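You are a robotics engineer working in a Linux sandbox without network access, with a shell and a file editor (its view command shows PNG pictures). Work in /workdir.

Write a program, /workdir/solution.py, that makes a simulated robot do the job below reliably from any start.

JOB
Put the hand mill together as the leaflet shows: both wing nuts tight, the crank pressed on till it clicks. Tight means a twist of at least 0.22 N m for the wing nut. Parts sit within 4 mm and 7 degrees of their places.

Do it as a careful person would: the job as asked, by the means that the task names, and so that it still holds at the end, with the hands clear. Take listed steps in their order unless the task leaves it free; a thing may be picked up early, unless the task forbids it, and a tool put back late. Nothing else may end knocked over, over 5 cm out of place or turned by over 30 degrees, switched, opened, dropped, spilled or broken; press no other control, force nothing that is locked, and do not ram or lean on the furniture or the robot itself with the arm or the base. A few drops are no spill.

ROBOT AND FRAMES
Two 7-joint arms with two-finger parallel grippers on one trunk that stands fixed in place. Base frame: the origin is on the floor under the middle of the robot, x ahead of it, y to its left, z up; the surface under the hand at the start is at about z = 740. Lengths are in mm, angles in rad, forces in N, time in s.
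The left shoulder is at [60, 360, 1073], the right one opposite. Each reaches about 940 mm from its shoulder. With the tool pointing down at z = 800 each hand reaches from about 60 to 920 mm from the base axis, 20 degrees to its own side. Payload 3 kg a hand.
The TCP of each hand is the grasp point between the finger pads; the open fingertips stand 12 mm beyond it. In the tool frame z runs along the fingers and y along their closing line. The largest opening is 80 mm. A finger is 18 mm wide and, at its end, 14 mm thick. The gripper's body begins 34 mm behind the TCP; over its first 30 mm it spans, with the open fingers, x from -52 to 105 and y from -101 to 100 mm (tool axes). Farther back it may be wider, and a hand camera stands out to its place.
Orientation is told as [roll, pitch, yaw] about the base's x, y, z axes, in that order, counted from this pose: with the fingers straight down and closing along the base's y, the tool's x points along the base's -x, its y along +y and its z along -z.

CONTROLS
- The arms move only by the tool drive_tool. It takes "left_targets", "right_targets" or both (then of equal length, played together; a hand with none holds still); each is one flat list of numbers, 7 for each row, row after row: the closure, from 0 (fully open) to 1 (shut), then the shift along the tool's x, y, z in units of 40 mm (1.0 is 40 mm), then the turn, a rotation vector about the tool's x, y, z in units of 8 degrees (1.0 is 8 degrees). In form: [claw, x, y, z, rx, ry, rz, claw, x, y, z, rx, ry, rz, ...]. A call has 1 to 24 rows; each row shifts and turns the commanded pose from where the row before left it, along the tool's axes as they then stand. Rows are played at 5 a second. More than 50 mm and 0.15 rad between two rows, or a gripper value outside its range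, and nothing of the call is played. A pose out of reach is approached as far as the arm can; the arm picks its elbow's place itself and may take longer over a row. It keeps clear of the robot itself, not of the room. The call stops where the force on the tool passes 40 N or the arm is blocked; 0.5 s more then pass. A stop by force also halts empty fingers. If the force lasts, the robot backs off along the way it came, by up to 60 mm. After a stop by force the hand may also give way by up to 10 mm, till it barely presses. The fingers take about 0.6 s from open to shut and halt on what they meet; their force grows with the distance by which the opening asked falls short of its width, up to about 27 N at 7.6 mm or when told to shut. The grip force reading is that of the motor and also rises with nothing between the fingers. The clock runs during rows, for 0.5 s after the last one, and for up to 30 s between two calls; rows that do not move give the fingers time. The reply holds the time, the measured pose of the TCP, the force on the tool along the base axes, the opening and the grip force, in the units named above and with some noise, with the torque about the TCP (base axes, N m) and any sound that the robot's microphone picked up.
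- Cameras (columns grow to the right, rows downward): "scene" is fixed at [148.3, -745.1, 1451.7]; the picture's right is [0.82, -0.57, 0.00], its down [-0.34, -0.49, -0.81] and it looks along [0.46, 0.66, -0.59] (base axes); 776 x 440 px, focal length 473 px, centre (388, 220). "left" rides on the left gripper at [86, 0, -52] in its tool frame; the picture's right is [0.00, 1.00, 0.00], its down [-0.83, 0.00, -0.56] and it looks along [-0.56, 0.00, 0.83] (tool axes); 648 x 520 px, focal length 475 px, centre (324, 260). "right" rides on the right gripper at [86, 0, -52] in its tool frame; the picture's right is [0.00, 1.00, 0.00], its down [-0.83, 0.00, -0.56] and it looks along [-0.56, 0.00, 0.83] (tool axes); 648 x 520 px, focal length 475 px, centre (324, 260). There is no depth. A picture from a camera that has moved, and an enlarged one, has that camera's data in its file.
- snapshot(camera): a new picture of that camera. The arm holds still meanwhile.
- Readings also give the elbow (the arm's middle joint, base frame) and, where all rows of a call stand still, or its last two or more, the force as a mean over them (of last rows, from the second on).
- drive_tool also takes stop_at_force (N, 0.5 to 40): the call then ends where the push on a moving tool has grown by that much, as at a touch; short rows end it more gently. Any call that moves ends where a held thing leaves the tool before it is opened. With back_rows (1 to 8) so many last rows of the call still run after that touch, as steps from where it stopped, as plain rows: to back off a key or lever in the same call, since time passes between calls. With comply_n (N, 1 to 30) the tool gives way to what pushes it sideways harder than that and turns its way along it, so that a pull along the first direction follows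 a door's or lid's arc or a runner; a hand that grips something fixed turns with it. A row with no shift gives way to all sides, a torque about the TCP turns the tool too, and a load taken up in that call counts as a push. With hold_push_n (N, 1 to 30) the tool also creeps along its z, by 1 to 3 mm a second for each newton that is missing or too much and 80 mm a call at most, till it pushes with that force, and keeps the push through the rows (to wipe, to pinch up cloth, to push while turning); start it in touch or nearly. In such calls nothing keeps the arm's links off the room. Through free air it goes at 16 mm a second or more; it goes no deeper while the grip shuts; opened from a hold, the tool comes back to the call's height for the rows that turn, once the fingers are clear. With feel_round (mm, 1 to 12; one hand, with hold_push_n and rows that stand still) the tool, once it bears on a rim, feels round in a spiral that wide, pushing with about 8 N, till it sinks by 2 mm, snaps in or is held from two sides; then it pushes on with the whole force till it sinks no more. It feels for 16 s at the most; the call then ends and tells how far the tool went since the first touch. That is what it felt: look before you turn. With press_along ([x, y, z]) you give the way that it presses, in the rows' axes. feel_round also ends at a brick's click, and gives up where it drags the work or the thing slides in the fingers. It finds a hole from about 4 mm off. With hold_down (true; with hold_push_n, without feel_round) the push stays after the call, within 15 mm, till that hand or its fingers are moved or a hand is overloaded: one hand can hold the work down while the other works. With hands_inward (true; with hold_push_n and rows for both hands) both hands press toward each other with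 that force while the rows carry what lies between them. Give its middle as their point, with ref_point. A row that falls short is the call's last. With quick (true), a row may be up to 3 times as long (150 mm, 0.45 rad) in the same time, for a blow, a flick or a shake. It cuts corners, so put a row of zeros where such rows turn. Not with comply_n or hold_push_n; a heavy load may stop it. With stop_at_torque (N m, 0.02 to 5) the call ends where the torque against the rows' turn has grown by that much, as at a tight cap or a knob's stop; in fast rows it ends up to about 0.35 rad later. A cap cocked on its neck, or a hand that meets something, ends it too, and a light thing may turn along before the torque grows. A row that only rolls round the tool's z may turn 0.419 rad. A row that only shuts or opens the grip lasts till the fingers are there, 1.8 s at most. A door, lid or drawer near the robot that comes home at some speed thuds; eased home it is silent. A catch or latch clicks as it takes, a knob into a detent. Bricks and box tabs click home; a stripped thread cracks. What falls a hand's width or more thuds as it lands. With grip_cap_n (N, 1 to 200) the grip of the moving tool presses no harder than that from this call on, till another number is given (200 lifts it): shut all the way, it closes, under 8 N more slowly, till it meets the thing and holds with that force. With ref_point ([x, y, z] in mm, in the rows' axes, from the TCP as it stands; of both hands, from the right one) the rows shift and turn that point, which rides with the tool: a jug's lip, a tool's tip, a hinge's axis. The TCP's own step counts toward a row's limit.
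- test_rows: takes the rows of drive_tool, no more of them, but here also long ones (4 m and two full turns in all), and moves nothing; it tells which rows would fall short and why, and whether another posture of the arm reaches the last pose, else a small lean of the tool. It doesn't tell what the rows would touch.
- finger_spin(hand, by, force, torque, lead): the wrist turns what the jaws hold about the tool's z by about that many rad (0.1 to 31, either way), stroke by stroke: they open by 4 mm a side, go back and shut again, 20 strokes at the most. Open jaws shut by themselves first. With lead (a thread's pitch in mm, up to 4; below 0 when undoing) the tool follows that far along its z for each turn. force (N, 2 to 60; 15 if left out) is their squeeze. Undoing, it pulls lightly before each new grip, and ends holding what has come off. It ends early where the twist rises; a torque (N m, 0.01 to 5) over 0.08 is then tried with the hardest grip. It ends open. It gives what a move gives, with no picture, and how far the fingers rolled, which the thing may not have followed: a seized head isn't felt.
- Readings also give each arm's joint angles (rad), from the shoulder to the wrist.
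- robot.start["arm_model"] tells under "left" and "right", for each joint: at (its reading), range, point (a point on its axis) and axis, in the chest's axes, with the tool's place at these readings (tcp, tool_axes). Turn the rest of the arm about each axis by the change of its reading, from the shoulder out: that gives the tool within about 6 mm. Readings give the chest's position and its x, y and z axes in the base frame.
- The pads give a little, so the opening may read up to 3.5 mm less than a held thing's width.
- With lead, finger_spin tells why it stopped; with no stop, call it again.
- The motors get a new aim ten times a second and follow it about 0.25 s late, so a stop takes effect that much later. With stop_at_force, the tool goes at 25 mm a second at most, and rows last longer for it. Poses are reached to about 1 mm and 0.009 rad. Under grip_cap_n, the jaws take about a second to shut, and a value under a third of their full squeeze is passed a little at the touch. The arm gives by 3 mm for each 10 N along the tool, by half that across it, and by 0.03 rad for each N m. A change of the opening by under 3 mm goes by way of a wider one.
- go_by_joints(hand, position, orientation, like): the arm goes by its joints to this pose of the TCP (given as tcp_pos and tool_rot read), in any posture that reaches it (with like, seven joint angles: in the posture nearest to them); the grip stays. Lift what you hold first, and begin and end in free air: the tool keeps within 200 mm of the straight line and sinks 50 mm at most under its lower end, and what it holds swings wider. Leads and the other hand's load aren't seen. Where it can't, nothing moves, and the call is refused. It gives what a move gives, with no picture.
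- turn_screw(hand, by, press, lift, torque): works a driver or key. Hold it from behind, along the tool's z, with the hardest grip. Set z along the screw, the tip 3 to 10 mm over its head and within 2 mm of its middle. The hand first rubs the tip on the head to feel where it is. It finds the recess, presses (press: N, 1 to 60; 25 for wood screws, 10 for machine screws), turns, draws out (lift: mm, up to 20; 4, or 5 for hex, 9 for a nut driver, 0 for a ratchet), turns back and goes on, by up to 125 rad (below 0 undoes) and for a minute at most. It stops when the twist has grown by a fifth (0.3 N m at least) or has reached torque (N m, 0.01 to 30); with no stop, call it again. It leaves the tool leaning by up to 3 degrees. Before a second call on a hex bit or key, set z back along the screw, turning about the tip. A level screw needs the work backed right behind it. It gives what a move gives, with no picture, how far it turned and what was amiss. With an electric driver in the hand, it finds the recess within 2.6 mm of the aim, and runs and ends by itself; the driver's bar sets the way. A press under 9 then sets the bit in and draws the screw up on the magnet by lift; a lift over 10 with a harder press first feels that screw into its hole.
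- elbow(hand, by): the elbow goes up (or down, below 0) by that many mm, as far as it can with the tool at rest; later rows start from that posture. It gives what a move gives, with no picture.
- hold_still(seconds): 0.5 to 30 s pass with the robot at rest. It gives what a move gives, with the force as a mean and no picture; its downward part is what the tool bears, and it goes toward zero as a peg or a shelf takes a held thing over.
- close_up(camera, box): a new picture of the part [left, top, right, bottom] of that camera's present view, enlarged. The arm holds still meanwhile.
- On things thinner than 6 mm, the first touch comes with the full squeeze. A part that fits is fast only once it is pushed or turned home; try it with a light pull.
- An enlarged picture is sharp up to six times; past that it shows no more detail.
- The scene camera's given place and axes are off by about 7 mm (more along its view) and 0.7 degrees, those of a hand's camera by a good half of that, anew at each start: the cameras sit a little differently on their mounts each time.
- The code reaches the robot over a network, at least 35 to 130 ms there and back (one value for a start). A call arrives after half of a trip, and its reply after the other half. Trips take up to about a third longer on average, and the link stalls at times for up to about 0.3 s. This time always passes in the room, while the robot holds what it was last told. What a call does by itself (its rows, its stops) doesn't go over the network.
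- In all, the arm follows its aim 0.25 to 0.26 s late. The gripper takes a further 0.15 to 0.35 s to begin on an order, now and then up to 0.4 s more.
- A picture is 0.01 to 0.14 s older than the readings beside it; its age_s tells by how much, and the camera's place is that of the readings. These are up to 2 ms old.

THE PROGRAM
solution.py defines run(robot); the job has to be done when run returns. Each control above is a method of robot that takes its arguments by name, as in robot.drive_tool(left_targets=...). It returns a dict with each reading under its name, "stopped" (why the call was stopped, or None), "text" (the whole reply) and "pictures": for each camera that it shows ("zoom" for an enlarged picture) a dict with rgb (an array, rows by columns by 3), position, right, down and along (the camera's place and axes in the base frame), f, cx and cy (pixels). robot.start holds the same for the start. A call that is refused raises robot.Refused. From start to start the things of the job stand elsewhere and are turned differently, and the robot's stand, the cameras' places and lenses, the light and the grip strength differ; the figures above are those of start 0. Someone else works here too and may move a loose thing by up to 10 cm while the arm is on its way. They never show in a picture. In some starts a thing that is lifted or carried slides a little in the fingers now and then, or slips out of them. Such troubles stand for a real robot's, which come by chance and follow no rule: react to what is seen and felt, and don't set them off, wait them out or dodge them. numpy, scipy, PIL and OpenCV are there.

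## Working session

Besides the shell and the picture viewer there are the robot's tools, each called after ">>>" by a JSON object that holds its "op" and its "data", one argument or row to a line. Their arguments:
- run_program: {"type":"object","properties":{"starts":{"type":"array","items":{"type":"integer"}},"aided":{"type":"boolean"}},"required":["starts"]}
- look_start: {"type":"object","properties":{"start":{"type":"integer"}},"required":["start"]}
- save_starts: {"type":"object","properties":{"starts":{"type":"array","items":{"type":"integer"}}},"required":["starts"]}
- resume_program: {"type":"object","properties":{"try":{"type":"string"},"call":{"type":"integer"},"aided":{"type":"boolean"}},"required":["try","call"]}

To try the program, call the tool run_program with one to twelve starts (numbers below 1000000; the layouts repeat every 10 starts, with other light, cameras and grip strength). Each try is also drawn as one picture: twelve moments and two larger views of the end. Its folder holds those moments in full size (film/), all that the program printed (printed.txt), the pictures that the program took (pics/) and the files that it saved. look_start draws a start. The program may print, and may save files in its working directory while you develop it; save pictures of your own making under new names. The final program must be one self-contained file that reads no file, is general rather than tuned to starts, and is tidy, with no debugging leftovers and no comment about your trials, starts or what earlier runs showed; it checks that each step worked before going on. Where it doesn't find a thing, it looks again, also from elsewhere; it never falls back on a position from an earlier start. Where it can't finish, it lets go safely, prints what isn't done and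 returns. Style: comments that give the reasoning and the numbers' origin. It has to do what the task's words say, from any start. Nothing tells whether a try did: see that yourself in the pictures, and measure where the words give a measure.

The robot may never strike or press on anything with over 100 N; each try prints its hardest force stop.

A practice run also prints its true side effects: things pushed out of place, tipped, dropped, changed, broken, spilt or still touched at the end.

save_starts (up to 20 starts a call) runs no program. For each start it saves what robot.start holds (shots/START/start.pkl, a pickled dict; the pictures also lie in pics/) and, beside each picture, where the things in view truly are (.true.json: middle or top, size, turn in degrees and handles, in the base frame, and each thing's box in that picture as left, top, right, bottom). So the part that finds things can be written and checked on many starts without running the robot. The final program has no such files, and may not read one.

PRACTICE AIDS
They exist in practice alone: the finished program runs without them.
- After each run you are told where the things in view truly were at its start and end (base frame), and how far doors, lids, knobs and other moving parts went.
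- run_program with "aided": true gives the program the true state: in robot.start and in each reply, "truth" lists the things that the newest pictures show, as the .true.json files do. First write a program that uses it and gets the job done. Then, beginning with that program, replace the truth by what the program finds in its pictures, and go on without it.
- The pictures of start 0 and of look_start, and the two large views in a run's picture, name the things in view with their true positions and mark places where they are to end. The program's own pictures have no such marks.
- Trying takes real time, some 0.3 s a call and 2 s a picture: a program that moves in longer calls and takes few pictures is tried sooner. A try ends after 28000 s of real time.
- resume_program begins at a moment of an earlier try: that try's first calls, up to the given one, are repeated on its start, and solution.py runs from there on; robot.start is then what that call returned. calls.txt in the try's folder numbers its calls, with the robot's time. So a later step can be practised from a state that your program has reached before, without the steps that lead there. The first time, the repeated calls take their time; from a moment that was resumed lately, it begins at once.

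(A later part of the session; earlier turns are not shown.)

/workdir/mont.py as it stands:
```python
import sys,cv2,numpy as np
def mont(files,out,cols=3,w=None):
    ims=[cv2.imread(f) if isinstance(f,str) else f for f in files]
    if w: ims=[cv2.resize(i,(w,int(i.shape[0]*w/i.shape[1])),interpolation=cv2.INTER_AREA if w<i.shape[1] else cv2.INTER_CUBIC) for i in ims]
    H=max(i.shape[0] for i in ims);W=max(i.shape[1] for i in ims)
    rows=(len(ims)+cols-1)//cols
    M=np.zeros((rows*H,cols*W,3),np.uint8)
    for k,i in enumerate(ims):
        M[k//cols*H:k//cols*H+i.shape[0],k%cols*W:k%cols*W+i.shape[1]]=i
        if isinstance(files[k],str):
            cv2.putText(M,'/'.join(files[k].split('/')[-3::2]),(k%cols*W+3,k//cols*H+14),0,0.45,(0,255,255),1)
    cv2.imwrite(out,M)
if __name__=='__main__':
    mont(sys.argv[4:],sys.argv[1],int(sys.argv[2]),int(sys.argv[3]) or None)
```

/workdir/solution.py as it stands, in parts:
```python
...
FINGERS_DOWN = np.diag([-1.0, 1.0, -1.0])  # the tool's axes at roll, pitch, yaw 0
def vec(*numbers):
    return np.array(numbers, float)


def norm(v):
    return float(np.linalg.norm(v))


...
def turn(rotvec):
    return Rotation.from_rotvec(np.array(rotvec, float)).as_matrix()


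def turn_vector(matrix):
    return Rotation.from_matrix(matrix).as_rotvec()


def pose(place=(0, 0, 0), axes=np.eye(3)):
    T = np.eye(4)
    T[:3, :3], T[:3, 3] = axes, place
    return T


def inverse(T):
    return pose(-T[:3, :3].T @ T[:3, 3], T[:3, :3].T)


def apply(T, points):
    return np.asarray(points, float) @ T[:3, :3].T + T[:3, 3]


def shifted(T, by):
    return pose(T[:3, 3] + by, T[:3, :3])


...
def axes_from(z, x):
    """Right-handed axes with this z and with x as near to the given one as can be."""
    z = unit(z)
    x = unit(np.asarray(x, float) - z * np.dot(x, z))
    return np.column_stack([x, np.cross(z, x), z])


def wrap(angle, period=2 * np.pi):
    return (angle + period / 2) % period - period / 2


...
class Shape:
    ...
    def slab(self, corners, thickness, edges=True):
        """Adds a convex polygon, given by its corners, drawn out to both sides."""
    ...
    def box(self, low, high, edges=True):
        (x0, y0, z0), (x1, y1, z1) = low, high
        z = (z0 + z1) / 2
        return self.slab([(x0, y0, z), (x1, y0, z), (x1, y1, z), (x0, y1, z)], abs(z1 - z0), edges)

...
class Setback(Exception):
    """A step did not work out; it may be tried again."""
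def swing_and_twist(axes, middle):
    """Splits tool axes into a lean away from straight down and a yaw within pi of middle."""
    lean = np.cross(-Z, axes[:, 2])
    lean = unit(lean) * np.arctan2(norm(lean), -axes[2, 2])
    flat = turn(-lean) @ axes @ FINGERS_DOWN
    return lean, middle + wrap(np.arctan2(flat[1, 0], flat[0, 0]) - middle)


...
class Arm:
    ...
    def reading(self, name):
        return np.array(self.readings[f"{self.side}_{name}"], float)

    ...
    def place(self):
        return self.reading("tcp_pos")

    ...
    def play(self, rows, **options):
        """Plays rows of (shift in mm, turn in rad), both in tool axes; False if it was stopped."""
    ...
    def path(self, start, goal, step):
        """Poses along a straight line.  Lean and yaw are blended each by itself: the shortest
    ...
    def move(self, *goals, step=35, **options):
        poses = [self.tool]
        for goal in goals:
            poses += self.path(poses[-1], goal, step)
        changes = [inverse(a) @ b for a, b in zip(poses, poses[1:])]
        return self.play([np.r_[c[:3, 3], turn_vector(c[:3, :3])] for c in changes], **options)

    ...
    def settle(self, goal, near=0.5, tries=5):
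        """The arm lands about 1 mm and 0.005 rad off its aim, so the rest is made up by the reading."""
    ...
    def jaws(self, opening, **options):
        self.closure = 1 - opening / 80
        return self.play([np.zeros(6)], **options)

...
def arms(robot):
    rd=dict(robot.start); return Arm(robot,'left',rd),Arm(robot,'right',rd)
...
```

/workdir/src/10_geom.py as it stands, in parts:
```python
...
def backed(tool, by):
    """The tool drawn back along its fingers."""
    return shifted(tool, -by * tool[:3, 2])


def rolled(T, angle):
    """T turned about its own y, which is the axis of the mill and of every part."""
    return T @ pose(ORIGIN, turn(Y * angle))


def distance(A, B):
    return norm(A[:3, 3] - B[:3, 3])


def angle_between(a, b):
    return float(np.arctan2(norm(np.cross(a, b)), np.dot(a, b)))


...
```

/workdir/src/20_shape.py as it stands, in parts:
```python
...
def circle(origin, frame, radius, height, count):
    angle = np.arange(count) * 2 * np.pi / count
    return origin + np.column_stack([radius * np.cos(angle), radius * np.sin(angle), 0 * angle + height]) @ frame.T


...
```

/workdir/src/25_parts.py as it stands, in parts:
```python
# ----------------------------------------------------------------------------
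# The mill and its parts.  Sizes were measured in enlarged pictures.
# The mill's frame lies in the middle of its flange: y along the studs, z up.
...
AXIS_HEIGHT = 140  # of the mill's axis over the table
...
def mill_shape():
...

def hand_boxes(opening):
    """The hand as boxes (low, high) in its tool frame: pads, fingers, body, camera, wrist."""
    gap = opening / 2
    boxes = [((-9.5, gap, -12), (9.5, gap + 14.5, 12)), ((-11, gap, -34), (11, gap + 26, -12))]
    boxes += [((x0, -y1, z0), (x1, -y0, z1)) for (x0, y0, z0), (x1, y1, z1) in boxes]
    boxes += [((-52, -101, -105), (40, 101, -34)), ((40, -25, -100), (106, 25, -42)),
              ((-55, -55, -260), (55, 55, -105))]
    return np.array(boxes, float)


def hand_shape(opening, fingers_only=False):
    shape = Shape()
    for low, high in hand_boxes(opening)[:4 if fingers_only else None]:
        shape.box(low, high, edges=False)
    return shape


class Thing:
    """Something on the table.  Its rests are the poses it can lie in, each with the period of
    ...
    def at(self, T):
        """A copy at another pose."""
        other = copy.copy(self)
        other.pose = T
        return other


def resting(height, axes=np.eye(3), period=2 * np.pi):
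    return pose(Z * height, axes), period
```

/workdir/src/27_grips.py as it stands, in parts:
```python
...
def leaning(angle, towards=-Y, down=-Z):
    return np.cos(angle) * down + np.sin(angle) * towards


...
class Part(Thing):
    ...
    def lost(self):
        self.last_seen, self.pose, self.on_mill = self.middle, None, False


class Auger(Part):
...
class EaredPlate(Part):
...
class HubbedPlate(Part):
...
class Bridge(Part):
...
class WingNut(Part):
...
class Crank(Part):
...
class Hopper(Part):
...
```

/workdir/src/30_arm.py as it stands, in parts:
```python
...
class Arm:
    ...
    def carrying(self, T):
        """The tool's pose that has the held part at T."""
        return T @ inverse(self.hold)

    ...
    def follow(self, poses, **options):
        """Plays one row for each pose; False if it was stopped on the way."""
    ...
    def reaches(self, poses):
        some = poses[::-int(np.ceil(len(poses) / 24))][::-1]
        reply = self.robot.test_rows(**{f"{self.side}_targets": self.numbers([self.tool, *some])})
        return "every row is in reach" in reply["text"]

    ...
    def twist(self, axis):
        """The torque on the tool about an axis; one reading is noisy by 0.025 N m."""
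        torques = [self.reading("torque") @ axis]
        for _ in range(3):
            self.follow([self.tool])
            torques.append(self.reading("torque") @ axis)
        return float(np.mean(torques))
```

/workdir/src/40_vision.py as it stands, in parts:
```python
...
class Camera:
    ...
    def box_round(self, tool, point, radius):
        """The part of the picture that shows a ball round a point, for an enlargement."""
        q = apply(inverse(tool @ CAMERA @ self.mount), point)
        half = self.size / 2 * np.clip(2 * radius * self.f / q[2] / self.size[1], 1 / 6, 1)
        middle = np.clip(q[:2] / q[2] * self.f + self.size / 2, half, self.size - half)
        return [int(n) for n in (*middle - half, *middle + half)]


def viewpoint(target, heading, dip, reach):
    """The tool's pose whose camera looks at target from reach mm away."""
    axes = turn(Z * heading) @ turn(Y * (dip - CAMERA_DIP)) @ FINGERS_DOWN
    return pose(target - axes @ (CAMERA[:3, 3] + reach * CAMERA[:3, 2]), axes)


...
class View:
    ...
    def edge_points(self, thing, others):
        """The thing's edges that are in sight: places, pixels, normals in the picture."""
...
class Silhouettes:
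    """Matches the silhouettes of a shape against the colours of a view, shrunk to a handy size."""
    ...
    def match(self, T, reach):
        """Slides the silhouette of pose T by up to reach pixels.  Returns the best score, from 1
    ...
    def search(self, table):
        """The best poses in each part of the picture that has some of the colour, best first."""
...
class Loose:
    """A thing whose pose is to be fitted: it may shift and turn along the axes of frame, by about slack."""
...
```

```bash
cd /workdir; cat > src/50_room.py <<'E'


# ----------------------------------------------------------------------------
# Keeping clear.
# ----------------------------------------------------------------------------
class Room:
    """The table and the things that a hand, and what it carries, must keep clear of."""

    def __init__(self, things, table):
        self.points = np.vstack([apply(thing.pose, thing.shape.skin) for thing in things])
        self.tree = cKDTree(self.points)
        self.table = table

    def gap(self, tool, opening):
        boxes = hand_boxes(opening)
        near = apply(inverse(tool), self.points[self.tree.query_ball_point(backed(tool, 110)[:3, 3], 200)])
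        beyond = np.maximum(np.maximum(boxes[:, :1] - near, near - boxes[:, 1:]), 0)
        heights = tool[2, 3] - self.table + (boxes * tool[2, :3]).min(1).sum(1)
        heights[[0, 2]] += 4  # the pads have to come close to the table for flat things
        return min(np.sqrt((beyond ** 2).sum(2).min(initial=1e4)), heights.min())

    def gap_of(self, thing, T):
        """The gap between a thing at pose T and the other things."""
        return min(self.tree.query(apply(T, thing.shape.skin), distance_upper_bound=100)[0].min(), 100)

    def gap_of_arm(self, arm, tool):
        gap = self.gap(tool, arm.opening)
        if arm.held:
            T = tool @ arm.hold
            gap = min(gap, self.gap_of(arm.held, T), apply(T, arm.held.shape.skin)[:, 2].min() - self.table + 10)
        return gap

    def routes(self, arm, goal):
        """Ways to a goal, the best first: out along the fingers, up, across, down and in.
        Coming within 25 mm of something counts as a detour, and touching rules a way out."""
        start = arm.tool
        least = min(6, self.gap_of_arm(arm, start) - 1, self.gap_of_arm(arm, goal) - 1)
        ways = [[goal]]
        for out, into, rise in itertools.product((0, 100), (0, 100), (0, 50, 100, 170, 250)):
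            a, b = backed(start, out), backed(goal, into)
            level = max(a[2, 3], b[2, 3]) + rise
            ways.append([a, shifted(a, Z * (level - a[2, 3])), shifted(b, Z * (level - b[2, 3])), b, goal])
        waiting = []
        for length, way in sorted(((sum(map(distance, [start, *way], way)), way) for way in ways), key=first):
            while waiting and waiting[0][0] <= length:
                yield waiting.pop(0)[1]
            poses, cost, gap = [], length, least
            for tool in arm.path(way, 12):
                gap = self.gap_of_arm(arm, tool)
                if gap < least:
                    break
                cost += 0.3 * max(25 - gap, 0) ** 2
                # Near things each step is a row; in free air three of them are, which is 180 mm a second.
                if gap < 40 or len(poses) < 2 or not fits_a_row(poses[-2], tool):
                    poses.append(tool)
                else:
                    poses[-1] = tool
            if gap >= least:
                waiting = sorted([*waiting, (cost, poses)], key=first)
        yield from (poses for _, poses in waiting)


def first(items):
    return items[0]


def fits_a_row(A, B):
    return distance(A, B) < 37 and norm(turn_vector(A[:3, :3].T @ B[:3, :3])) < 0.13
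E
cat > src/60_bench.py <<'E'


# ----------------------------------------------------------------------------
# The bench: what is known of the things on it, and how they are found, picked up and put down.
# ----------------------------------------------------------------------------
def on_table(thing):
    """A thing at rest may be shifted and turned, but hardly raised or tilted."""
    return Loose(thing, pose(thing.middle), [20, 20, 0.7, 0.02, 0.02, 0.3])


class Bench:
    def __init__(self, robot):
        self.robot = robot
        readings = dict(robot.start)
        self.arms = {side: Arm(robot, side, readings) for side in ("left", "right")}
        self.table = TABLE_GUESS
        # The mill is screwed down with its studs to the left; the leaflet leans back, facing the robot.
        self.mill = Thing("mill", mill_shape(), resting(AXIS_HEIGHT, turn(-Z * 0.4), 0.8))
        self.leaflet = Thing("leaflet", leaflet_shape(), resting(0, turn(-Z * 0.6), 1.2))
        self.block = Thing("block", Shape("wood").box((-35, -35, 0), (35, 35, 20)), resting(0, period=np.pi / 2))
        self.rack = Thing("rack", Shape("wood").box((-53, -18, -47), (56, 84, -25)))  # in the eared plate's frame
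        self.parts = [Auger(), EaredPlate(), HubbedPlate(), Bridge(), WingNut(-1), WingNut(1), Crank(), Hopper()]

    def other(self, arm):
        return self.arms["right" if arm.side == "left" else "left"]

    def known(self, *but):
        things = self.mill, self.leaflet, self.block, self.rack, *self.parts
        return [thing for thing in things if thing.pose is not None and thing not in but]

    def hand(self, arm, fingers_only=False):
        return Thing("hand", hand_shape(arm.opening, fingers_only)).at(arm.tool)

    def room(self, arm, *but):
        return Room([*self.known(arm.held, *but), self.hand(self.other(arm))], self.table)

    def home(self, part, offset=0.0, roll=0.0):
        """A part's place on the mill, or a place that far out along its axis."""
        return rolled(self.mill.pose @ part.home @ pose(Y * offset), roll)

    # -- Moving ---------------------------------------------------------------
    def try_travel(self, arm, goal, then=()):
        """Goes to the goal if a clear way to it, and the poses after it, are in reach."""
        room = self.room(arm)
        if room.gap_of_arm(arm, goal) > 2:
            for poses in itertools.islice(room.routes(arm, goal), 3):
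                if arm.reaches([*poses, *then] or [goal]):
                    if not arm.follow(poses):
                        raise Setback(f"the {arm.side} arm was stopped on its way")
                    return True
        return False

    def travel(self, arm, goal):
        if not self.try_travel(arm, goal):
            self.park(self.other(arm))
            self.park(arm)
            if not self.try_travel(arm, goal):
                raise Setback(f"the {arm.side} arm has no clear way")

    def park(self, arm):
        """High over its own side of the table, in the middle of its reach."""
        return self.try_travel(arm, pose((620, 330 * arm.sign, self.table + 340), FINGERS_DOWN))

    # -- Looking --------------------------------------------------------------
    def view(self, arm, picture):
        return View(picture, arm.camera, [self.hand(arm, fingers_only=True), self.hand(self.other(arm))])

    def look(self, arm, point=None, radius=None):
        """A new view, enlarged round a point if one is given."""
        if point is None:
            return self.view(arm, self.robot.snapshot(camera=arm.side)["pictures"][arm.side])
        reply = self.robot.close_up(camera=arm.side, box=arm.camera.box_round(arm.tool, point, radius))
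        return self.view(arm, reply["pictures"]["zoom"])

    def looks(self, arm, viewpoints):
        """The views from those of the viewpoints that the arm can get to."""
        for tool in viewpoints:
            if self.try_travel(arm, tool):
                yield self.look(arm)

    def overviews(self, arm, near=None):
        """Viewpoints from three sides of a place, and then over the whole table, nearest first."""
        if near is not None:
            for heading, dip in ((0, 1.15), (-1.5, 0.85), (1.2, 0.85), (-2.8, 1.0)):
                yield viewpoint(near, heading * arm.sign, dip, 380)
        spots = [vec(x, y * arm.sign, self.table) for x in (640, 860) for y in (-150, 100, 350, 570)]
        near = vec(700, 250 * arm.sign, self.table) if near is None else near
        for spot in sorted(spots, key=lambda spot: norm(spot - near)):
            yield viewpoint(spot, 0, 1.1, 480)

    def sight(self, view, thing):
        """Looks for a thing in a view, first where it was, and notes its pose if it is there.
        Silhouette and edges each score about 0.75 on the right thing and under 0.5 on a wrong one."""
        others = self.known(thing)
        silhouettes = Silhouettes(view, thing, others, self.table)

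        def candidates():
            if thing.pose is not None:
                yield silhouettes.match(thing.pose, 12)
            yield from silhouettes.search(self.table)[:3]

        for score, T in candidates():
            found = thing.at(T)
            if score > 0.25 and score + fit([view], [on_table(found)], (4, 2.5, 1.5, 1, 0.6), others)[0] > 1.1:
                thing.pose = found.pose
                return True
        return False

    def find(self, arm, part):
        near = part.last_seen if part.pose is None else part.middle
        for looker in (arm, self.other(arm)):
            if not looker.held:
                looker.jaws(80)
                if any(self.sight(view, part) for view in self.looks(looker, self.overviews(looker, near))):
                    return
        raise Setback(f"the {part.name} is not to be seen")

    def find_mill(self, views):
        """Finds the mill, and learns from it how the cameras sit: seen from several sides, it
        can only be in one place.  Its foot also tells the table's height."""
        more = (self.looks(arm, self.overviews(arm)) for arm in self.arms.values())
        if not any(self.sight(view, self.mill) for view in itertools.chain(views, *more)):
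            raise Setback("the mill is not to be seen")
        cameras = [arm.camera for arm in self.arms.values()]
        views, middle = [], apply(self.mill.pose, (0, -25, 0))
        for arm in self.arms.values():
            sides = (-1.6, 0.6, 290), (-2.9, 0.9, 270), (-0.8, 1.3, 260), (0.9, 0.8, 290), (-0.1, 0.6, 280)
            for view in self.looks(arm, (viewpoint(middle, heading * arm.sign, *rest) for heading, *rest in sides)):
                views.append(view)
                loose = Loose(self.mill, self.mill.pose, [15, 15, 6, 0.002, 0.002, 0.1])
                share, = fit(views, [loose], (6, 4, 2.5, 1.5, 1, 0.6), cameras=cameras)
            self.park(arm)
        if len(views) < 6 or share < 0.5:
            raise Setback("the mill could not be measured")
        self.table = self.mill.pose[2, 3] - AXIS_HEIGHT

    def survey(self):
        """Finds the mill and everything round it; the bigger things first, as they hide the smaller."""
        views = [self.view(arm, self.robot.start["pictures"][side]) for side, arm in self.arms.items()][::-1]
        self.find_mill(views)
        wanted = sorted([self.leaflet, self.block, *self.parts], key=lambda thing: -thing.shape.size)
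        more = [self.looks(arm, (viewpoint(apply(self.mill.pose, (x, y * arm.sign, -AXIS_HEIGHT)), 0, 1.1, 460)
                                 for x, y in ((110, 290), (60, 130)))) for arm in self.arms.values()]
        for view in itertools.chain(*more, views):
            wanted = [thing for thing in wanted if not self.sight(view, thing)]
        for part in self.parts:
            if part.pose is None:
                self.find(self.arms[part.side], part)
        self.rack.pose = self.parts[1].pose

    # -- Picking up and putting down --------------------------------------------
    def holds(self, arm, part, room, to_mount):
        """The clear ways to grip a part where it lies, best first, as (grip, the part's pose for it)."""
        ways = []
        for grip, twin in itertools.product(part.grips, part.twins):
            T = rolled(part.pose, twin)
            lean, yaw = swing_and_twist((T @ grip.pose)[:3, :3], arm.easy_yaw)
            if (to_mount and grip.roll is None) or norm(lean) > 1.2 or abs(yaw - arm.easy_yaw) > 2.6:
                continue
            gap = min(room.gap(backed(T @ grip.pose, by), grip.opening) for by in (0, 25, 50, HOVER))
            if gap > 4:
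                change = norm(turn_vector(T[:3, :3].T @ self.home(part, 0, grip.roll or 0)[:3, :3]))
                ways.append((grip.cost + norm(lean) / 2 + change / 2 - min(gap, 20) / 15, grip, T))
        return [way[1:] for way in sorted(ways, key=first)]

    def hover(self, arm, part, to_mount):
        """Brings the open hand over a part and makes sure that it still lies there.  Returns the
        grip, or None if there is no way to grip it."""
        for _ in range(4):
            for grip, T in self.holds(arm, part, self.room(arm, part), to_mount)[:8]:
                if abs(arm.opening - grip.opening) > 2:
                    arm.jaws(grip.opening)
                if self.try_travel(arm, backed(T @ grip.pose, HOVER), then=[T @ grip.pose]):
                    break
            else:
                return None
            part.pose = T
            if not self.sight(self.look(arm), part):
                part.lost()
                self.find(arm, part)
            elif distance(part.pose @ grip.pose, T @ grip.pose) < 8 and norm(turn_vector((inverse(T) @ part.pose)[:3, :3])) < 0.25:
                return grip
        raise Setback(f"the {part.name} keeps being elsewhere")

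    def pick(self, arm, part, to_mount):
        """Picks a part up; False if there is no way to grip it."""
        grip = self.hover(arm, part, to_mount)
        if not grip:
            return False
        tool = part.pose @ grip.pose
        arm.move(backed(tool, HOVER - 10), backed(tool, 35), step=12)
        arm.settle(backed(tool, 35), near=0.7)
        if arm.move(tool, step=5, stop_at_force=5):
            arm.settle(tool)
            arm.jaws(0)
            if abs(arm.opening - grip.width) < 2.5:
                arm.held, arm.grip, arm.hold = part, grip, inverse(arm.tool) @ part.pose
                # 25 mm also clears the rack's slots.
                if arm.move(shifted(tool, Z * 25), step=5, stop_at_force=15):
                    return True
                arm.move(tool, step=5, stop_at_force=10)
        self.let_go(arm, grip.opening)
        raise Setback(f"the fingers did not get hold of the {part.name}")

    def let_go(self, arm, opening):
        arm.held = None
        arm.jaws(opening)
        arm.move(backed(arm.tool, 50), step=8)

    def free_places(self, arm, part, start):
        """Poses like start on bare table with a hand's room round them, the nearest first."""
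        room, places = self.room(arm, part), []
        for x, y in itertools.product(range(-40, 161, 40), range(230, 500, 40)):
            spot = apply(self.mill.pose, (x, y * arm.sign - 60, 0)) - apply(start, part.shape.middle)
            T = shifted(start, spot * (1, 1, 0))
            gap = min(room.gap_of(part, T), room.gap(T @ arm.grip.pose, arm.grip.opening) + 45)
            if self.in_cranks_way(part.at(T)):
                continue
            places.append((distance(T, start) - 10 * min(gap, 50), T))
        return [T for _, T in sorted(places, key=first)]

    def put_down(self, arm, resting_pose):
        """Sets the held part down in a free place, as it would lie at resting_pose."""
        part = arm.held
        for T in self.free_places(arm, part, resting_pose)[:6]:
            if self.try_travel(arm, shifted(arm.carrying(T), Z * 25), then=[arm.carrying(T)]):
                break
        else:
            raise Setback(f"there is no place to put the {part.name} down")
        self.measure(arm, [self.look(arm)])
        arm.move(shifted(arm.carrying(T), Z * 12), step=5)
        arm.settle(shifted(arm.carrying(T), Z * 8), near=0.7)
        arm.move(shifted(arm.carrying(T), -Z * 4), step=2, stop_at_force=3)
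        self.let_go(arm, arm.grip.opening)
        part.pose = shifted(T, (part.middle - apply(T, part.shape.middle)) * (1, 1, 0))

    def set_aside(self, arm, part):
        if not self.pick(arm, part, to_mount=False):
            raise Setback(f"the {part.name} lies where it cannot be gripped")
        self.put_down(arm, shifted(part.pose, -Z * 25))

    def measure(self, arm, views):
        """Measures how the held part sits in the fingers; it can slide and swing between the pads."""
        part = arm.held
        loose = [Loose(part, arm.tool, [3, 1, 3, 0.03, 0.1, 0.03]), Loose(self.mill, self.mill.pose, HELD_STILL)]
        share = fit(views, loose, (3, 2, 1.3, 0.8, 0.5, 0.4), self.known(part, self.mill))[0]
        arm.hold = inverse(arm.tool) @ part.pose
        return share


HOVER = 70  # from this far back the grip's place is in the middle of the hand camera's picture
E
cat > src/70_job.py <<'E'


# ----------------------------------------------------------------------------
# The job.
# ----------------------------------------------------------------------------
TIGHT = 0.32  # N m; 0.22 is asked for, and the rest is margin for the reading's noise
# Where to try next, across the axis, if a part is stopped at its entry; its holes have 0.5 mm of play.
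FEELS = [(0, 0), (0, 0), (0.8, 0), (-0.8, 0), (0, 0.8), (0, -0.8), (1.2, 1.2), (-1.2, -1.2), (1.2, -1.2), (-1.2, 1.2)]


class Job(Bench):
    def watch(self, part):
        """Brings the other hand's camera to where it sees the part go on."""
        observer = self.other(self.arms[part.side])
        target, heading, dip, reach = part.watch
        goal = viewpoint(apply(self.mill.pose, target), heading, dip, reach)
        if distance(observer.tool, goal) > 5:
            observer.jaws(80)
            self.travel(observer, goal)

    def both_views(self, arm, part):
        """From the side of each hand; one view alone tells little about the depth along it."""
        return [self.look(arm), self.look(self.other(arm), part.middle, part.shape.size / 2 + 35)]

    def offset(self, part):
        """How far out along its axis a part is from its home, and how far off that axis (mm, rad)."""
        T = inverse(self.home(part)) @ part.pose
        return T[1, 3], norm(T[[0, 2], 3]), angle_between(T[:3, 1], Y)

    def slide_on(self, arm, part):
        """Brings the held part along its axis onto the mill, to where it can be let go."""
        def tool(offset, aside=(0, 0)):
            return arm.carrying(self.home(part, offset, arm.grip.roll) @ pose((aside[0], 0, aside[1])))

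        self.travel(arm, tool(part.entry + 16))
        for aside in FEELS:
            for standoff in (10, 5, 5):
                self.measure(arm, self.both_views(arm, part))
                offset, off_axis, tilt = self.offset(part)
                if offset < part.entry + 11 and off_axis < 1 and tilt < 0.02:
                    break
                arm.move(tool(part.entry + standoff), step=5, stop_at_force=part.force)
                arm.settle(tool(part.entry + standoff))
            arm.settle(tool(part.entry + 2.5, aside), near=0.25)
            arm.heard = ""
            arm.move(tool(part.release, aside), step=4, stop_at_force=part.force)
            if self.offset(part)[0] < part.release + part.leeway:
                return
            arm.move(tool(part.entry + 6), step=4)
        raise Setback(f"the {part.name} does not go on")

    def inspect(self, arm, part, views):
        """Measures a part that is on the mill; returns its offsets."""
        loose = [Loose(part, part.pose, [1, 4, 1, 0.03, 0.05, 0.03]), Loose(self.mill, self.mill.pose, HELD_STILL)]
        share = fit(views, loose, (3, 2, 1.3, 0.8, 0.5), self.known(part, self.mill))[0]
        return share, *self.offset(part)

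    def push_home(self, arm, part):
        """Pushes a part on with the fingertips.  The hand leans by 30 degrees, so that their
        edge leads, 14 mm ahead of the TCP and 6 mm under it."""
        back, height, opening = part.push

        def tool(offset):
            return self.home(part, offset) @ pose((0, back + 13.8, height + 6), axes_from(leaning(np.pi / 6), Y))

        arm.jaws(opening)
        for force in (10, 15, 20):
            start = tool(self.offset(part)[0] + 10)
            self.travel(arm, start)
            arm.settle(start, near=0.7)
            arm.move(tool(-6), step=4, stop_at_force=force)
            offset = (inverse(tool(0)) @ arm.tool)[:3, 3] @ tool(0)[:3, :3].T @ self.home(part)[:3, 1]
            arm.move(tool(offset + 15), step=8)
            part.pose = self.home(part, max(offset, 0))
            if offset < 2:
                return
        raise Setback(f"the {part.name} does not go home")

    def turn_nut(self, arm, nut, angle, **options):
        """Turns the hand about the stud; an angle above 0 is clockwise."""
        seat = self.home(nut)
        riding = inverse(seat) @ arm.tool
        angles = np.linspace(0, angle, int(np.ceil(abs(angle) / 0.135)) + 1)[1:]
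        return arm.follow([rolled(seat, -a) @ riding for a in angles], **options)

    def nut_roll(self, arm, nut):
        """How far the hand is turned clockwise from having its camera on top."""
        x, _, z = self.home(nut)[:3, :3].T @ arm.tool[:3, 0]
        return 1.2 + wrap(np.arctan2(-x, z) - 1.2)

    def screw_down(self, arm, nut):
        """Half a turn at a time: then the wings are between the fingers again for the next grip."""
        axis, grip = self.home(nut)[:3, 1], nut.grips[0]
        offset = nut.thread
        for _ in range(22):
            seated = not self.turn_nut(arm, nut, np.pi - max(self.nut_roll(arm, nut) - 0.3, 0),
                                       hold_push_n=4, stop_at_torque=0.12)
            offset = max(offset - 0.5, 0)
            while seated and self.nut_roll(arm, nut) < 3.7:
                self.turn_nut(arm, nut, 0.1)
                if arm.reading("torque") @ axis > TIGHT - 0.05 and arm.twist(axis) > TIGHT:
                    return
            # On a seated nut the hub slips till the wings lie against the fingers' edges, 0.5 rad behind.
            roll = self.nut_roll(arm, nut) - np.pi - 0.3 * seated
            arm.held = None
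            arm.jaws(nut.let_go)
            self.turn_nut(arm, nut, roll - self.nut_roll(arm, nut))
            nut.pose = self.home(nut, offset, -roll)
            arm.settle(nut.pose @ grip.pose, near=0.5)
            arm.jaws(0)
            if abs(arm.opening - grip.width) > 3:
                raise Setback("the wing nut is not between the fingers")
        raise Setback("the wing nut does not get tight")

    def crank_arcs(self, crank, grip, room):
        """The tool's clear ways round from the crank's level position till it hangs.  The handle
        turns between the pads; only at the end the hand leans along, away from where the handle is headed."""
        level = self.home(crank, 0, grip.roll)
        down = np.pi / 2 * np.sign(level[2, 2])
        for whole, short in itertools.product((down, -3 * down), (0, 0.4)):
            angles = np.linspace(0, whole - short * np.sign(whole), int(abs(whole) / 0.08))
            poses = []
            for angle in angles[1:]:
                lean = np.sign(whole) * max(0.45 - abs(angles[-1] - angle) / 2, 0)
                handle = apply(rolled(level, angle), (95, 0, 0)) - apply(rolled(level, lean), (95, 0, 0))
                poses.append((shifted(rolled(level, lean) @ grip.pose, handle), rolled(level, angle)))
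            if all(min(room.gap(tool, crank.let_go), room.gap_of(crank, T)) > 8 for tool, T in poses):
                yield [tool for tool, _ in poses], poses[-1][1]

    def in_cranks_way(self, thing):
        crank = self.parts[6]
        if crank.done or thing.name == "crank":
            return False
        return not any(self.crank_arcs(crank, crank.grips[1], Room([thing], self.table)))

    def finish_crank(self, arm, crank):
        if not re.search("snap|click", arm.heard):
            raise Setback("the crank did not click")
        # A light pull tries the catch, and draws back the auger, which has given way by its end play.
        way = self.home(crank)[:3, 1]
        if arm.move(shifted(arm.tool, way * 12), step=2, stop_at_force=8):
            raise Setback("the crank is not caught")
        arm.move(shifted(arm.tool, -way * 1))
        # Let go as it is, it would swing; so it is led down in a light grip.
        room = Room(self.known(self.mill, *(part for part in self.parts if part.on_mill or part is crank)), self.table)
        arm.held = None
        for poses, T in self.crank_arcs(crank, arm.grip, room):
            if arm.reaches(poses):
                arm.jaws(0, grip_cap_n=5)
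                arm.follow(poses)
                break
        arm.jaws(crank.let_go, grip_cap_n=200)
        self.let_go(arm, crank.let_go)
        crank.pose = self.home(crank, 0, np.pi / 2)

    def mount(self, part):
        arm = self.arms[part.side]
        if not part.on_mill:
            if not arm.held:
                if part.pose is None:
                    self.find(arm, part)
                if not self.pick(arm, part, to_mount=True):
                    self.set_aside(arm, part)
                    raise Setback(f"the {part.name} had to be moved first")
            self.watch(part)
            self.slide_on(arm, part)
            part.on_mill = True
            if isinstance(part, WingNut):
                self.screw_down(arm, part)
                part.pose = self.home(part, 0, 0.3 - self.nut_roll(arm, part))
                self.let_go(arm, part.let_go)
            elif isinstance(part, Crank):
                self.finish_crank(arm, part)
            else:
                self.let_go(arm, part.let_go)
        if part.push:
            self.push_home(arm, part)
        part.done = True

    def in_the_way(self, part):
        """Whether a part could not be gripped any more once the parts before it are on the mill."""
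        before = self.parts[:self.parts.index(part)]
        things = [*self.known(part, *before), *(other.at(self.home(other, 0, np.pi / 2 * isinstance(other, Crank)))
                                                for other in before)]
        return not self.holds(self.arms[part.side], part, Room(things, self.table), True) or self.in_cranks_way(part)

    def make_room(self, part):
        if part.pose is None:
            self.find(self.arms[part.side], part)
        if self.in_the_way(part):
            self.set_aside(self.arms[part.side], part)

    def persist(self, step, part):
        for tries_left in range(5, -1, -1):
            try:
                return step(part)
            except Setback as setback:
                if not tries_left:
                    raise
                print(f"Trying again: {setback}.")

    def assemble(self):
        self.survey()
        for part in self.parts[3:]:
            self.persist(self.make_room, part)
        for part in self.parts:
            self.persist(self.mount, part)
        for arm in self.arms.values():
            self.park(arm)


def run(robot):
    job = Job(robot)
    try:
        job.assemble()
    except (Setback, robot.Refused) as setback:
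        print(f"Stopped: {setback}.")
    print("Not done:", [part.name for part in job.parts if not part.done])
E
python3 - <<'E'
s=open('/workdir/src/25_parts.py').read()
s=s.replace('''def hand_boxes(''','''def leaflet_shape():
    return Shape().slab([(0, -211, 0), (0, 211, 0), (151, 211, 261), (151, -211, 261)], 3)


def hand_boxes(''')
open('/workdir/src/25_parts.py','w').write(s)
s=open('/workdir/src/50_room.py').read()
s=s.replace("self.points = np.vstack([apply(thing.pose, thing.shape.skin) for thing in things])","self.points = np.vstack([np.zeros((0, 3)), *(apply(thing.pose, thing.shape.skin) for thing in things)])")
open('/workdir/src/50_room.py','w').write(s)
E
cat > dbg.py <<'E'


# ======================= development harness (not part of the final program) =======================
import time as _time, traceback as _tb, pickle as _pickle
np.set_printoptions(precision=1, suppress=True, linewidth=200)
_S = dict(n=0, truth=[], job=None, t0=_time.time(), calls=0)
def _t(): return '[%4.0f #%d]' % (_S['job'].arms['left'].readings['time_s'], _S['calls'])
def _draw(view, things, tag):
    im = np.clip(np.exp(view.log) - 10, 0, 255).astype(np.uint8)[:, :, ::-1].copy()
    for t in things:
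        for u, v in view.edge_points(t, [o for o in _S['job'].known() if o is not t and o.name != t.name or (o.name == 'wing nut' and o is not t)])[1]:
            cv2.circle(im, (int(u * 16), int(v * 16)), 10, (0, 255, 0), -1, cv2.LINE_AA, 4)
    _S['n'] += 1
    cv2.imwrite('d%03d_%s.jpg' % (_S['n'], tag.replace(' ', '')), im)
    return _S['n']
def _truth(thing):
    c = [t for t in _S['truth'] if thing.name.split()[0] in t['name']] if thing.name != 'mill' and thing.pose is not None else []
    if not c: return ''
    t = min(c, key=lambda t: norm(vec(*t['centre']) - thing.middle))
    return ' err%s tilt%s' % (thing.middle - t['centre'], t['tilt'])
class _Robot:
    def __init__(self, robot): self.r = robot; self.start = robot.start; self.Refused = robot.Refused
    def __getattr__(self, name):
        def call(**k):
            _S['calls'] += 1
            r = getattr(self.r, name)(**k)
            if r.get('truth'): _S['truth'] = r['truth']
            if name == 'test_rows' and 'every row' not in r['text']: print('      reach:', r['text'][:170].replace('\n', ' '))
            if name == 'drive_tool':
                side = 'left' if 'left_targets' in k else 'right'
                h = re.findall('heard: .*', r['text'])
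                if h or (r['stopped'] and not ('stop_at_force' in k or 'stop_at_torque' in k)) or (r['stopped'] and _S.get('v')):
                    print('    ', _t(), 'STOP', str(r['stopped'])[:150], h, np.array(r[side + '_force']))
            return r
        return call
def _wrap(cls, name, after=None, before=None):
    f = getattr(cls, name)
    def g(self, *a, **k):
        if before: before(self, *a, **k)
        r = f(self, *a, **k)
        if after: after(self, r, *a, **k)
        return r
    setattr(cls, name, g)
_fit = fit
def fit(views, loose, *a, **k):
    _S['share'] = _fit(views, loose, *a, **k); return _S['share']
_init = Job.__init__
def _i(self, robot): _S['job'] = self; _init(self, robot)
Job.__init__ = _i
def _sight(self, r, view, thing):
    if r and not _S.get('quiet'): print(_t(), 'saw', thing.name, thing.middle, 'e%.2f' % _S['share'][0], _truth(thing), _draw(view, [thing], thing.name))
    elif not r and not _S.get('quiet'): print(_t(), 'no', thing.name, _draw(view, [], 'no' + thing.name))
_wrap(Bench, 'sight', _sight)
def _sv(self, r):
    _S['quiet'] = 0
    print(_t(), 'survey', '; '.join('%s %s' % (t.name, t.middle.round().astype(int)) for t in self.known(self.mill)))
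_wrap(Bench, 'survey', _sv, lambda self: _S.update(quiet=1))
_wrap(Bench, 'find_mill', lambda self, r, v: print(_t(), 'mill', self.mill.pose[:3, 3], turn_vector(self.mill.pose[:3, :3]) * 1e3, 'e%.2f' % _S['share'][0], [np.r_[a.camera.mount[:3, 3], turn_vector(a.camera.mount[:3, :3]) * 1e3] for a in self.arms.values()]))
def _ms(self, r, arm, views):
    p = arm.held; e = arm.grip.pose @ arm.hold; T = inverse(self.home(p, 0, arm.grip.roll or 0)) @ p.pose
    print(_t(), ' held', p.name, 'e%.2f' % r, 'slide', e[:3, 3], turn_vector(e[:3, :3]) * 1e3, 'rel', T[:3, 3], turn_vector(T[:3, :3]) * 1e3, _truth(p), [_draw(v, [p, self.mill], 'held' + p.name) for v in views])
_wrap(Bench, 'measure', _ms)
_wrap(Bench, 'pick', lambda self, r, arm, part, to_mount: print(_t(), 'pick', part.name, r, arm.opening, part.grips.index(arm.grip) if r else ''))
_wrap(Bench, 'put_down', lambda self, r, *a: print(_t(), 'put down'))
_mv = Arm.move
def _move(self, *g, **k):
    r = _mv(self, *g, **k)
    if 'stop_at_force' in k and (not r or _S.get('v')):
        print(_t(), '   touch', self.side, 'left', (g[-1][:3, 3] - self.tool[:3, 3]), 'F', self.reading('force'), 'w', self.opening)
    return r
Arm.move = _move
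_wrap(Job, 'slide_on', lambda self, r, arm, p: print(_t(), 'on', p.name, np.array(self.offset(p)) * (1, 1, 1e3)))
_wrap(Job, 'push_home', lambda self, r, arm, p: print(_t(), 'pushed', p.name, np.array(self.offset(p))))
_wrap(Arm, 'twist', lambda self, r, axis: print(_t(), '   twist %.2f' % r, self.opening))
def _tn(self, r, arm, nut, angle, **k):
    if k and (not r or _S.get('v')): print(_t(), '   stroke', r, 'roll %.2f' % self.nut_roll(arm, nut), apply(inverse(self.home(nut)), arm.tool[:3, 3]), arm.reading('force'), 'T%.2f' % arm.reading('torque')[1], arm.opening)
_wrap(Job, 'turn_nut', _tn)
_wrap(Job, 'mount', lambda self, r, p: print(_t(), '== DONE', p.name, 'real %.0f' % (_time.time() - _S['t0'])))
_run = run
def run(robot):
    try: _run(_Robot(robot))
    except Exception: print(_tb.format_exc())
E
cat > mk.sh <<'E'
cd /workdir; if [ "$1" = final ]; then cat src/*.py > solution.py; else cat src/*.py dbg.py $1 > solution.py; fi; python3 -c "exec(open('solution.py').read())"
E
cat > verbose.py <<'E'
_S['v']=1
E
sh mk.sh verbose.py; wc -l solution.py
```

```text
1457 solution.py
```

>>> {"op": "run_program", "data": {
  "starts": [0],
  "aided": true
}}

```text
start 0: the program ran to its end; ended at 114 s after 142 calls; force stops 0; side effects: none; picture: runs/022_start0/film.png
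truly, at the start (base frame, mm): mill auger middle [566.0, 243.0, 758.0], turned -13.0 degrees; eared grinding plate middle [910.0, 178.0, 787.0], turned 0.0 degrees; hubbed grinding plate middle [910.0, 253.0, 786.0], turned 121.0 degrees; mill bridge middle [684.0, 26.0, 750.0], turned 73.0 degrees; mill hopper middle [820.0, -364.0, 782.0], turned 80.0 degrees; wing nut middle [842.0, 361.0, 751.0], turned -107.0 degrees; wing nut middle [671.0, 304.0, 751.0], turned -131.0 degrees; mill crank middle [660.0, -440.0, 752.0], turned 153.0 degrees
truly, at the end (base frame, mm): mill auger middle [650.0, -179.0, 879.0], turned 179.0 degrees; eared grinding plate middle [910.0, 178.0, 787.0], turned 0.0 degrees; hubbed grinding plate middle [910.0, 253.0, 786.0], turned 121.0 degrees; mill bridge middle [684.0, 26.0, 750.0], turned 73.0 degrees; mill hopper middle [820.0, -364.0, 782.0], turned 80.0 degrees; wing nut middle [842.0, 361.0, 751.0], turned -107.0 degrees; wing nut middle [671.0, 304.0, 751.0], turned -131.0 degrees; mill crank middle [660.0, -440.0, 752.0], turned 153.0 degrees; leaflet middle [1027.0, -74.0, 873.0], turned -95.0 degrees
 6, 7, 8, 9, 10, 11, 12, 13, 14, 15, 16, 17, 18 (row 5: the arm is stretched; short by 8.0 mm and 0.035 rad; no clear posture reaches th
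      reach: left hand would fall short: row 7, 8, 9, 10, 11, 12, 13, 14, 15, 16 (row 7: the arm is stretched; short by 16.0 mm and 0.07 rad; no clear posture reaches the last pose fr
      reach: left hand would fall short: row 6, 7, 8, 9, 10, 11, 12, 13, 14, 15, 16 (row 6: the arm is stretched; short by 17.0 mm and 0.07 rad; no clear posture reaches the last pose
      reach: left hand would fall short: row 7, 8, 9, 10, 11, 12, 13, 14, 15, 16, 17, 18, 19, 20, 21 (row 7: the arm is stretched; short by 22.0 mm and 0.087 rad; no clear posture rea
[ 106 #134] pick eared plate False 35.1 
Trying again: the eared plate lies where it cannot be gripped.
      reach: left hand would fall short: row 5, 6, 7, 8, 9, 10, 11, 12, 13, 14, 15, 16, 17, 18 (row 5: the arm is stretched; short by 8.0 mm and 0.035 rad; no clear posture reaches th
      reach: left hand would fall short: row 7, 8, 9, 10, 11, 12, 13, 14, 15, 16 (row 7: the arm is stretched; short by 16.0 mm and 0.07 rad; no clear posture reaches the last pose fr
      reach: left hand would fall short: row 6, 7, 8, 9, 10, 11, 12, 13, 14, 15, 16 (row 6: the arm is stretched; short by 17.0 mm and 0.07 rad; no clear posture reaches the last pose
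      reach: left hand would fall short: row 7, 8, 9, 10, 11, 12, 13, 14, 15, 16, 17, 18, 19, 20, 21 (row 7: the arm is stretched; short by 22.0 mm and 0.087 rad; no clear posture rea
[ 106 #138] pick eared plate False 35.1 
      reach: left hand would fall short: row 5, 6, 7, 8, 9, 10, 11, 12, 13, 14, 15, 16, 17, 18 (row 5: the arm is stretched; short by 8.0 mm and 0.035 rad; no clear posture reaches th
      reach: left hand would fall short: row 7, 8, 9, 10, 11, 12, 13, 14, 15, 16 (row 7: the arm is stretched; short by 16.0 mm and 0.07 rad; no clear posture reaches the last pose fr
      reach: left hand would fall short: row 6, 7, 8, 9, 10, 11, 12, 13, 14, 15, 16 (row 6: the arm is stretched; short by 17.0 mm and 0.07 rad; no clear posture reaches the last pose
      reach: left hand would fall short: row 7, 8, 9, 10, 11, 12, 13, 14, 15, 16, 17, 18, 19, 20, 21 (row 7: the arm is stretched; short by 22.0 mm and 0.087 rad; no clear posture rea
[ 106 #142] pick eared plate False 35.1 
Stopped: the eared plate lies where it cannot be gripped.
Not done: ['eared plate', 'hubbed plate', 'bridge', 'wing nut', 'wing nut', 'crank', 'hopper']
```

```bash
cd /workdir; cut -c1-330 runs/022_start0/printed.txt | head -40; ls runs/022_start0 runs/022_start0/* | head -60; sed -n '/^def run/,$p' runs/007_start0/solution.py | head -40
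```

```text
      reach: left hand would fall short: row 10, 11, 12, 13 (row 10: the arm would meet the other arm; short by 11.0 mm and 0.105 rad; no clear posture reaches the last pose from here
      reach: left hand would fall short: row 11, 12, 13, 14 (row 11: the arm is stretched; short by 11.0 mm and 0.105 rad; no clear posture reaches the last pose from here)
      reach: left hand would fall short: row 11, 12, 13, 14, 15, 16 (row 11: the arm is stretched; short by 8.0 mm and 0.07 rad; no clear posture reaches the last pose from here)
      reach: left hand would fall short: row 7, 8, 9, 10, 11, 12 (row 7: the arm would meet the other arm; short by 11.0 mm and 0.087 rad; no clear posture reaches the last pose from 
      reach: left hand would fall short: row 8, 9, 10, 11, 12, 13 (row 8: the arm would meet the other arm; short by 12.0 mm and 0.087 rad; no clear posture reaches the last pose from
[  30 #27] mill [ 650.1 -129.5  879.4] [-0.5  2.9  2.5] e0.81 [array([ -0.9,  -2. ,   4.3, -10.5,   3.2,   7.9]), array([-2.5,  3.1, -1.9,  0.6,  0.3,  0.5])]
[  43 #37] survey leaflet [1011  -72  871]; block [ 841 -509  750]; rack [ 951 -241  752]; auger [563 244 757]; eared plate [ 946 -276  787]; hubbed plate [909 252 786]; bridge [683  26 749]; wing nut [841 361 750]; wing nut [671 304 750]; crank [ 661 -439  752]; hopper [ 820 -363  782]
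[  51 #42] saw auger [566.4 244.1 756.9] e0.86  err[ 0.4  1.1 -1.1] tilt90 1
[  58 #49]    touch left left [0.7 0.4 1.4] F [ 0.7 -0.2  0. ] w 59.8
[  66 #56]    touch left left [0.7 0.  0.1] F [ 1.2  0.  -2.6] w 36.3
[  66 #56] pick auger True 36.3 1
[  73 #63]  held auger e0.75 slide [-1.   0.9 -0.7] [ 8.4  9.6 -9.8] rel [ -2.8 149.5  -0.2] [ 14.9  -2.7 -16. ]  err[ 0.4  2.  -1.6] tilt90 [2, 3]
[  75 #64]    touch left left [-0.6  0.1 -0.1] F [-1.3  0.4 -2.4] w 36.3
[  78 #71]  held auger e0.80 slide [-0.5  0.5 -0.6] [ 8.2  9.5 -4.2] rel [  1.3 141.4  -0.5] [-0.3  0.1  9.6]  err[ 0.3  1.9 -1.2] tilt90 [4, 5]
[  80 #72]    touch left left [-0.9 -0.7 -0.5] F [-0.6  0.6 -2.7] w 36.3
[  81 #76]  held auger e0.80 slide [-0.6  0.5 -1.2] [10.1  9.5 -4.2] rel [ -0.  136.9  -0.6] [2.6 0.1 0.6]  err[-0.2  1.4 -1. ] tilt90 [6, 7]
[  92 #83]    touch left left [-0.7 -1.4  1.3] F [-0.8  0.3 -3.4] w 36.3
[  92 #83] on auger [31.4  0.7  9.2]
     [ 101 #92] STOP stopped in row 12 (left hand): the force on the tool changed by as much as was asked; the commanded pose now lies on the row's line, as far along as t [] [0.3 2.4 0.4]
[ 104 #92]    touch left left [ 0.6 -5.7  0.9] F [0.3 2.4 0.4] w 0.1
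[ 105 #93] pushed auger [0. 0. 0.]
[ 105 #93] == DONE auger real 149
      reach: left hand would fall short: row 5, 6, 7, 8, 9, 10, 11, 12, 13, 14, 15, 16, 17, 18 (row 5: the arm is stretched; short by 8.0 mm and 0.035 rad; no clear posture reaches th
      reach: left hand would fall short: row 7, 8, 9, 10, 11, 12, 13, 14, 15, 16 (row 7: the arm is stretched; short by 16.0 mm and 0.07 rad; no clear posture reaches the last pose fr
      reach: left hand would fall short: row 6, 7, 8, 9, 10, 11, 12, 13, 14, 15, 16 (row 6: the arm is stretched; short by 17.0 mm and 0.07 rad; no clear posture reaches the last pose
      reach: left hand would fall short: row 7, 8, 9, 10, 11, 12, 13, 14, 15, 16, 17, 18, 19, 20, 21 (row 7: the arm is stretched; short by 22.0 mm and 0.087 rad; no clear posture rea
[ 106 #98] pick eared plate False 35.1 
      reach: left hand would fall short: row 5, 6, 7, 8, 9, 10, 11, 12, 13, 14, 15, 16, 17, 18 (row 5: the arm is stretched; short by 8.0 mm and 0.035 rad; no clear posture reaches th
      reach: left hand would fall short: row 7, 8, 9, 10, 11, 12, 13, 14, 15, 16 (row 7: the arm is stretched; short by 16.0 mm and 0.07 rad; no clear posture reaches the last pose fr
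      reach: left hand would fall short: row 6, 7, 8, 9, 10, 11, 12, 13, 14, 15, 16 (row 6: the arm is stretched; short by 17.0 mm and 0.07 rad; no clear posture reaches the last pose
      reach: left hand would fall short: row 7, 8, 9, 10, 11, 12, 13, 14, 15, 16, 17, 18, 19, 20, 21 (row 7: the arm is stretched; short by 22.0 mm and 0.087 rad; no clear posture rea
[ 106 #102] pick eared plate False 35.1 
Trying again: the eared plate lies where it cannot be gripped.
      reach: left hand would fall short: row 5, 6, 7, 8, 9, 10, 11, 12, 13, 14, 15, 16, 17, 18 (row 5: the arm is stretched; short by 8.0 mm and 0.035 rad; no clear posture reaches th
      reach: left hand would fall short: row 7, 8, 9, 10, 11, 12, 13, 14, 15, 16 (row 7: the arm is stretched; short by 16.0 mm and 0.07 rad; no clear posture reaches the last pose fr
      reach: left hand would fall short: row 6, 7, 8, 9, 10, 11, 12, 13, 14, 15, 16 (row 6: the arm is stretched; short by 17.0 mm and 0.07 rad; no clear posture reaches the last pose
      reach: left hand would fall short: row 7, 8, 9, 10, 11, 12, 13, 14, 15, 16, 17, 18, 19, 20, 21 (row 7: the arm is stretched; short by 22.0 mm and 0.087 rad; no clear posture rea
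[ 106 #106] pick eared plate False 35.1 
      reach: left hand would fall short: row 5, 6, 7, 8, 9, 10, 11, 12, 13, 14, 15, 16, 17, 18 (row 5: the arm is stretched; short by 8.0 mm and 0.035 rad; no clear posture reaches th
      reach: left hand would fall short: row 7, 8, 9, 10, 11, 12, 13, 14, 15, 16 (row 7: the arm is stretched; short by 16.0 mm and 0.07 rad; no clear posture reaches the last pose fr
runs/022_start0/calls.txt
runs/022_start0/d001_auger.jpg
runs/022_start0/d002_heldauger.jpg
runs/022_start0/d003_heldauger.jpg
runs/022_start0/d004_heldauger.jpg
runs/022_start0/d005_heldauger.jpg
runs/022_start0/d006_heldauger.jpg
runs/022_start0/d007_heldauger.jpg
runs/022_start0/film.png
runs/022_start0/printed.txt
runs/022_start0/solution.py

runs/022_start0:
calls.txt
d001_auger.jpg
d002_heldauger.jpg
d003_heldauger.jpg
d004_heldauger.jpg
d005_heldauger.jpg
d006_heldauger.jpg
d007_heldauger.jpg
film
film.png
pics
printed.txt
solution.py

runs/022_start0/film:
00_0s.png
01_16s.png
02_21s.png
03_35s.png
04_50s.png
05_55s.png
06_66s.png
07_73s.png
08_84s.png
09_96s.png
10_104s.png
11_114s.png

runs/022_start0/pics:
000_left.json
000_left.png
000_right.json
000_right.png
000_scene.json
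000_scene.png
003_left.json
003_left.png
014_right.json
014_right.png
018_right.json
018_right.png
021_right.json
021_right.png
025_right.json
025_right.png
029_right.json
029_right.png
def run(robot):
    np.set_printoptions(precision=2,suppress=True,linewidth=170)
    L,Rr=arms(robot)
    c=[L.p,L.R]
    def mv(t,P,R,still=0,step=40,**k):
        L.drive(L.rows(P,R,step=step,p0=c[0],R0_=c[1])+[[0]*7]*still,**k); c[:]=P,R
        print(t,L.last['time_s'],L.p-P,(rotv(L.R@R.T)*1000).round(0))
    P,R=A(650,0,950),rpy2R([0,-0.7,0])
    mv('go',P,R);mv('go',P,R)
    for i in range(8): mv('y5',c[0]+A(0,5,0),R)
    for i in range(10): mv('y.2',c[0]+A(0,.2,0),R)
    for i in range(10): mv('x.2',c[0]+A(.2,0,0),R)
    for i in range(6): mv('yback',c[0]+A(0,(-1)**i*2,0),R)
    for i in range(4): mv('slow',c[0]+A(0,-10,0),R,step=1)
    for i in range(4): mv('saf',c[0]+A(0,-10,0),R,step=1,stop_at_force=5)
    for i in range(6): mv('rot',c[0],rotm([0,0,.002])@c[1])
    for i in range(6): mv('rot',c[0],rotm([0,0,.05*(-1)**i])@c[1])
    for i in range(4): mv('big',c[0]+A(0,100*(-1)**i,0),c[1])
    for i in range(4): mv('bigstill',c[0]+A(0,100*(-1)**i,0),c[1],still=2)
    for i in range(4): mv('z',c[0]+A(0,0,10*(-1)**i),c[1],still=2)
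```

```bash
cd /workdir; R=runs/022_start0; ls $R/pics/*.png; python3 mont.py v/a.png 4 480 $R/pics/003_left.png $R/pics/0{14,18,21,25}_right.png $R/pics/0{29,3}*_*.png $R/d001* $R/d006* $R/d007*
```

```text
runs/022_start0/pics/000_left.png
runs/022_start0/pics/000_right.png
runs/022_start0/pics/000_scene.png
runs/022_start0/pics/003_left.png
runs/022_start0/pics/014_right.png
runs/022_start0/pics/018_right.png
runs/022_start0/pics/021_right.png
runs/022_start0/pics/025_right.png
runs/022_start0/pics/029_right.png
runs/022_start0/pics/034_right.png
runs/022_start0/pics/038_right.png
runs/022_start0/pics/043_left.png
runs/022_start0/pics/049_left.png
runs/022_start0/pics/073_left.png
runs/022_start0/pics/074_zoom.png
runs/022_start0/pics/082_left.png
runs/022_start0/pics/083_zoom.png
runs/022_start0/pics/087_left.png
runs/022_start0/pics/088_zoom.png
```

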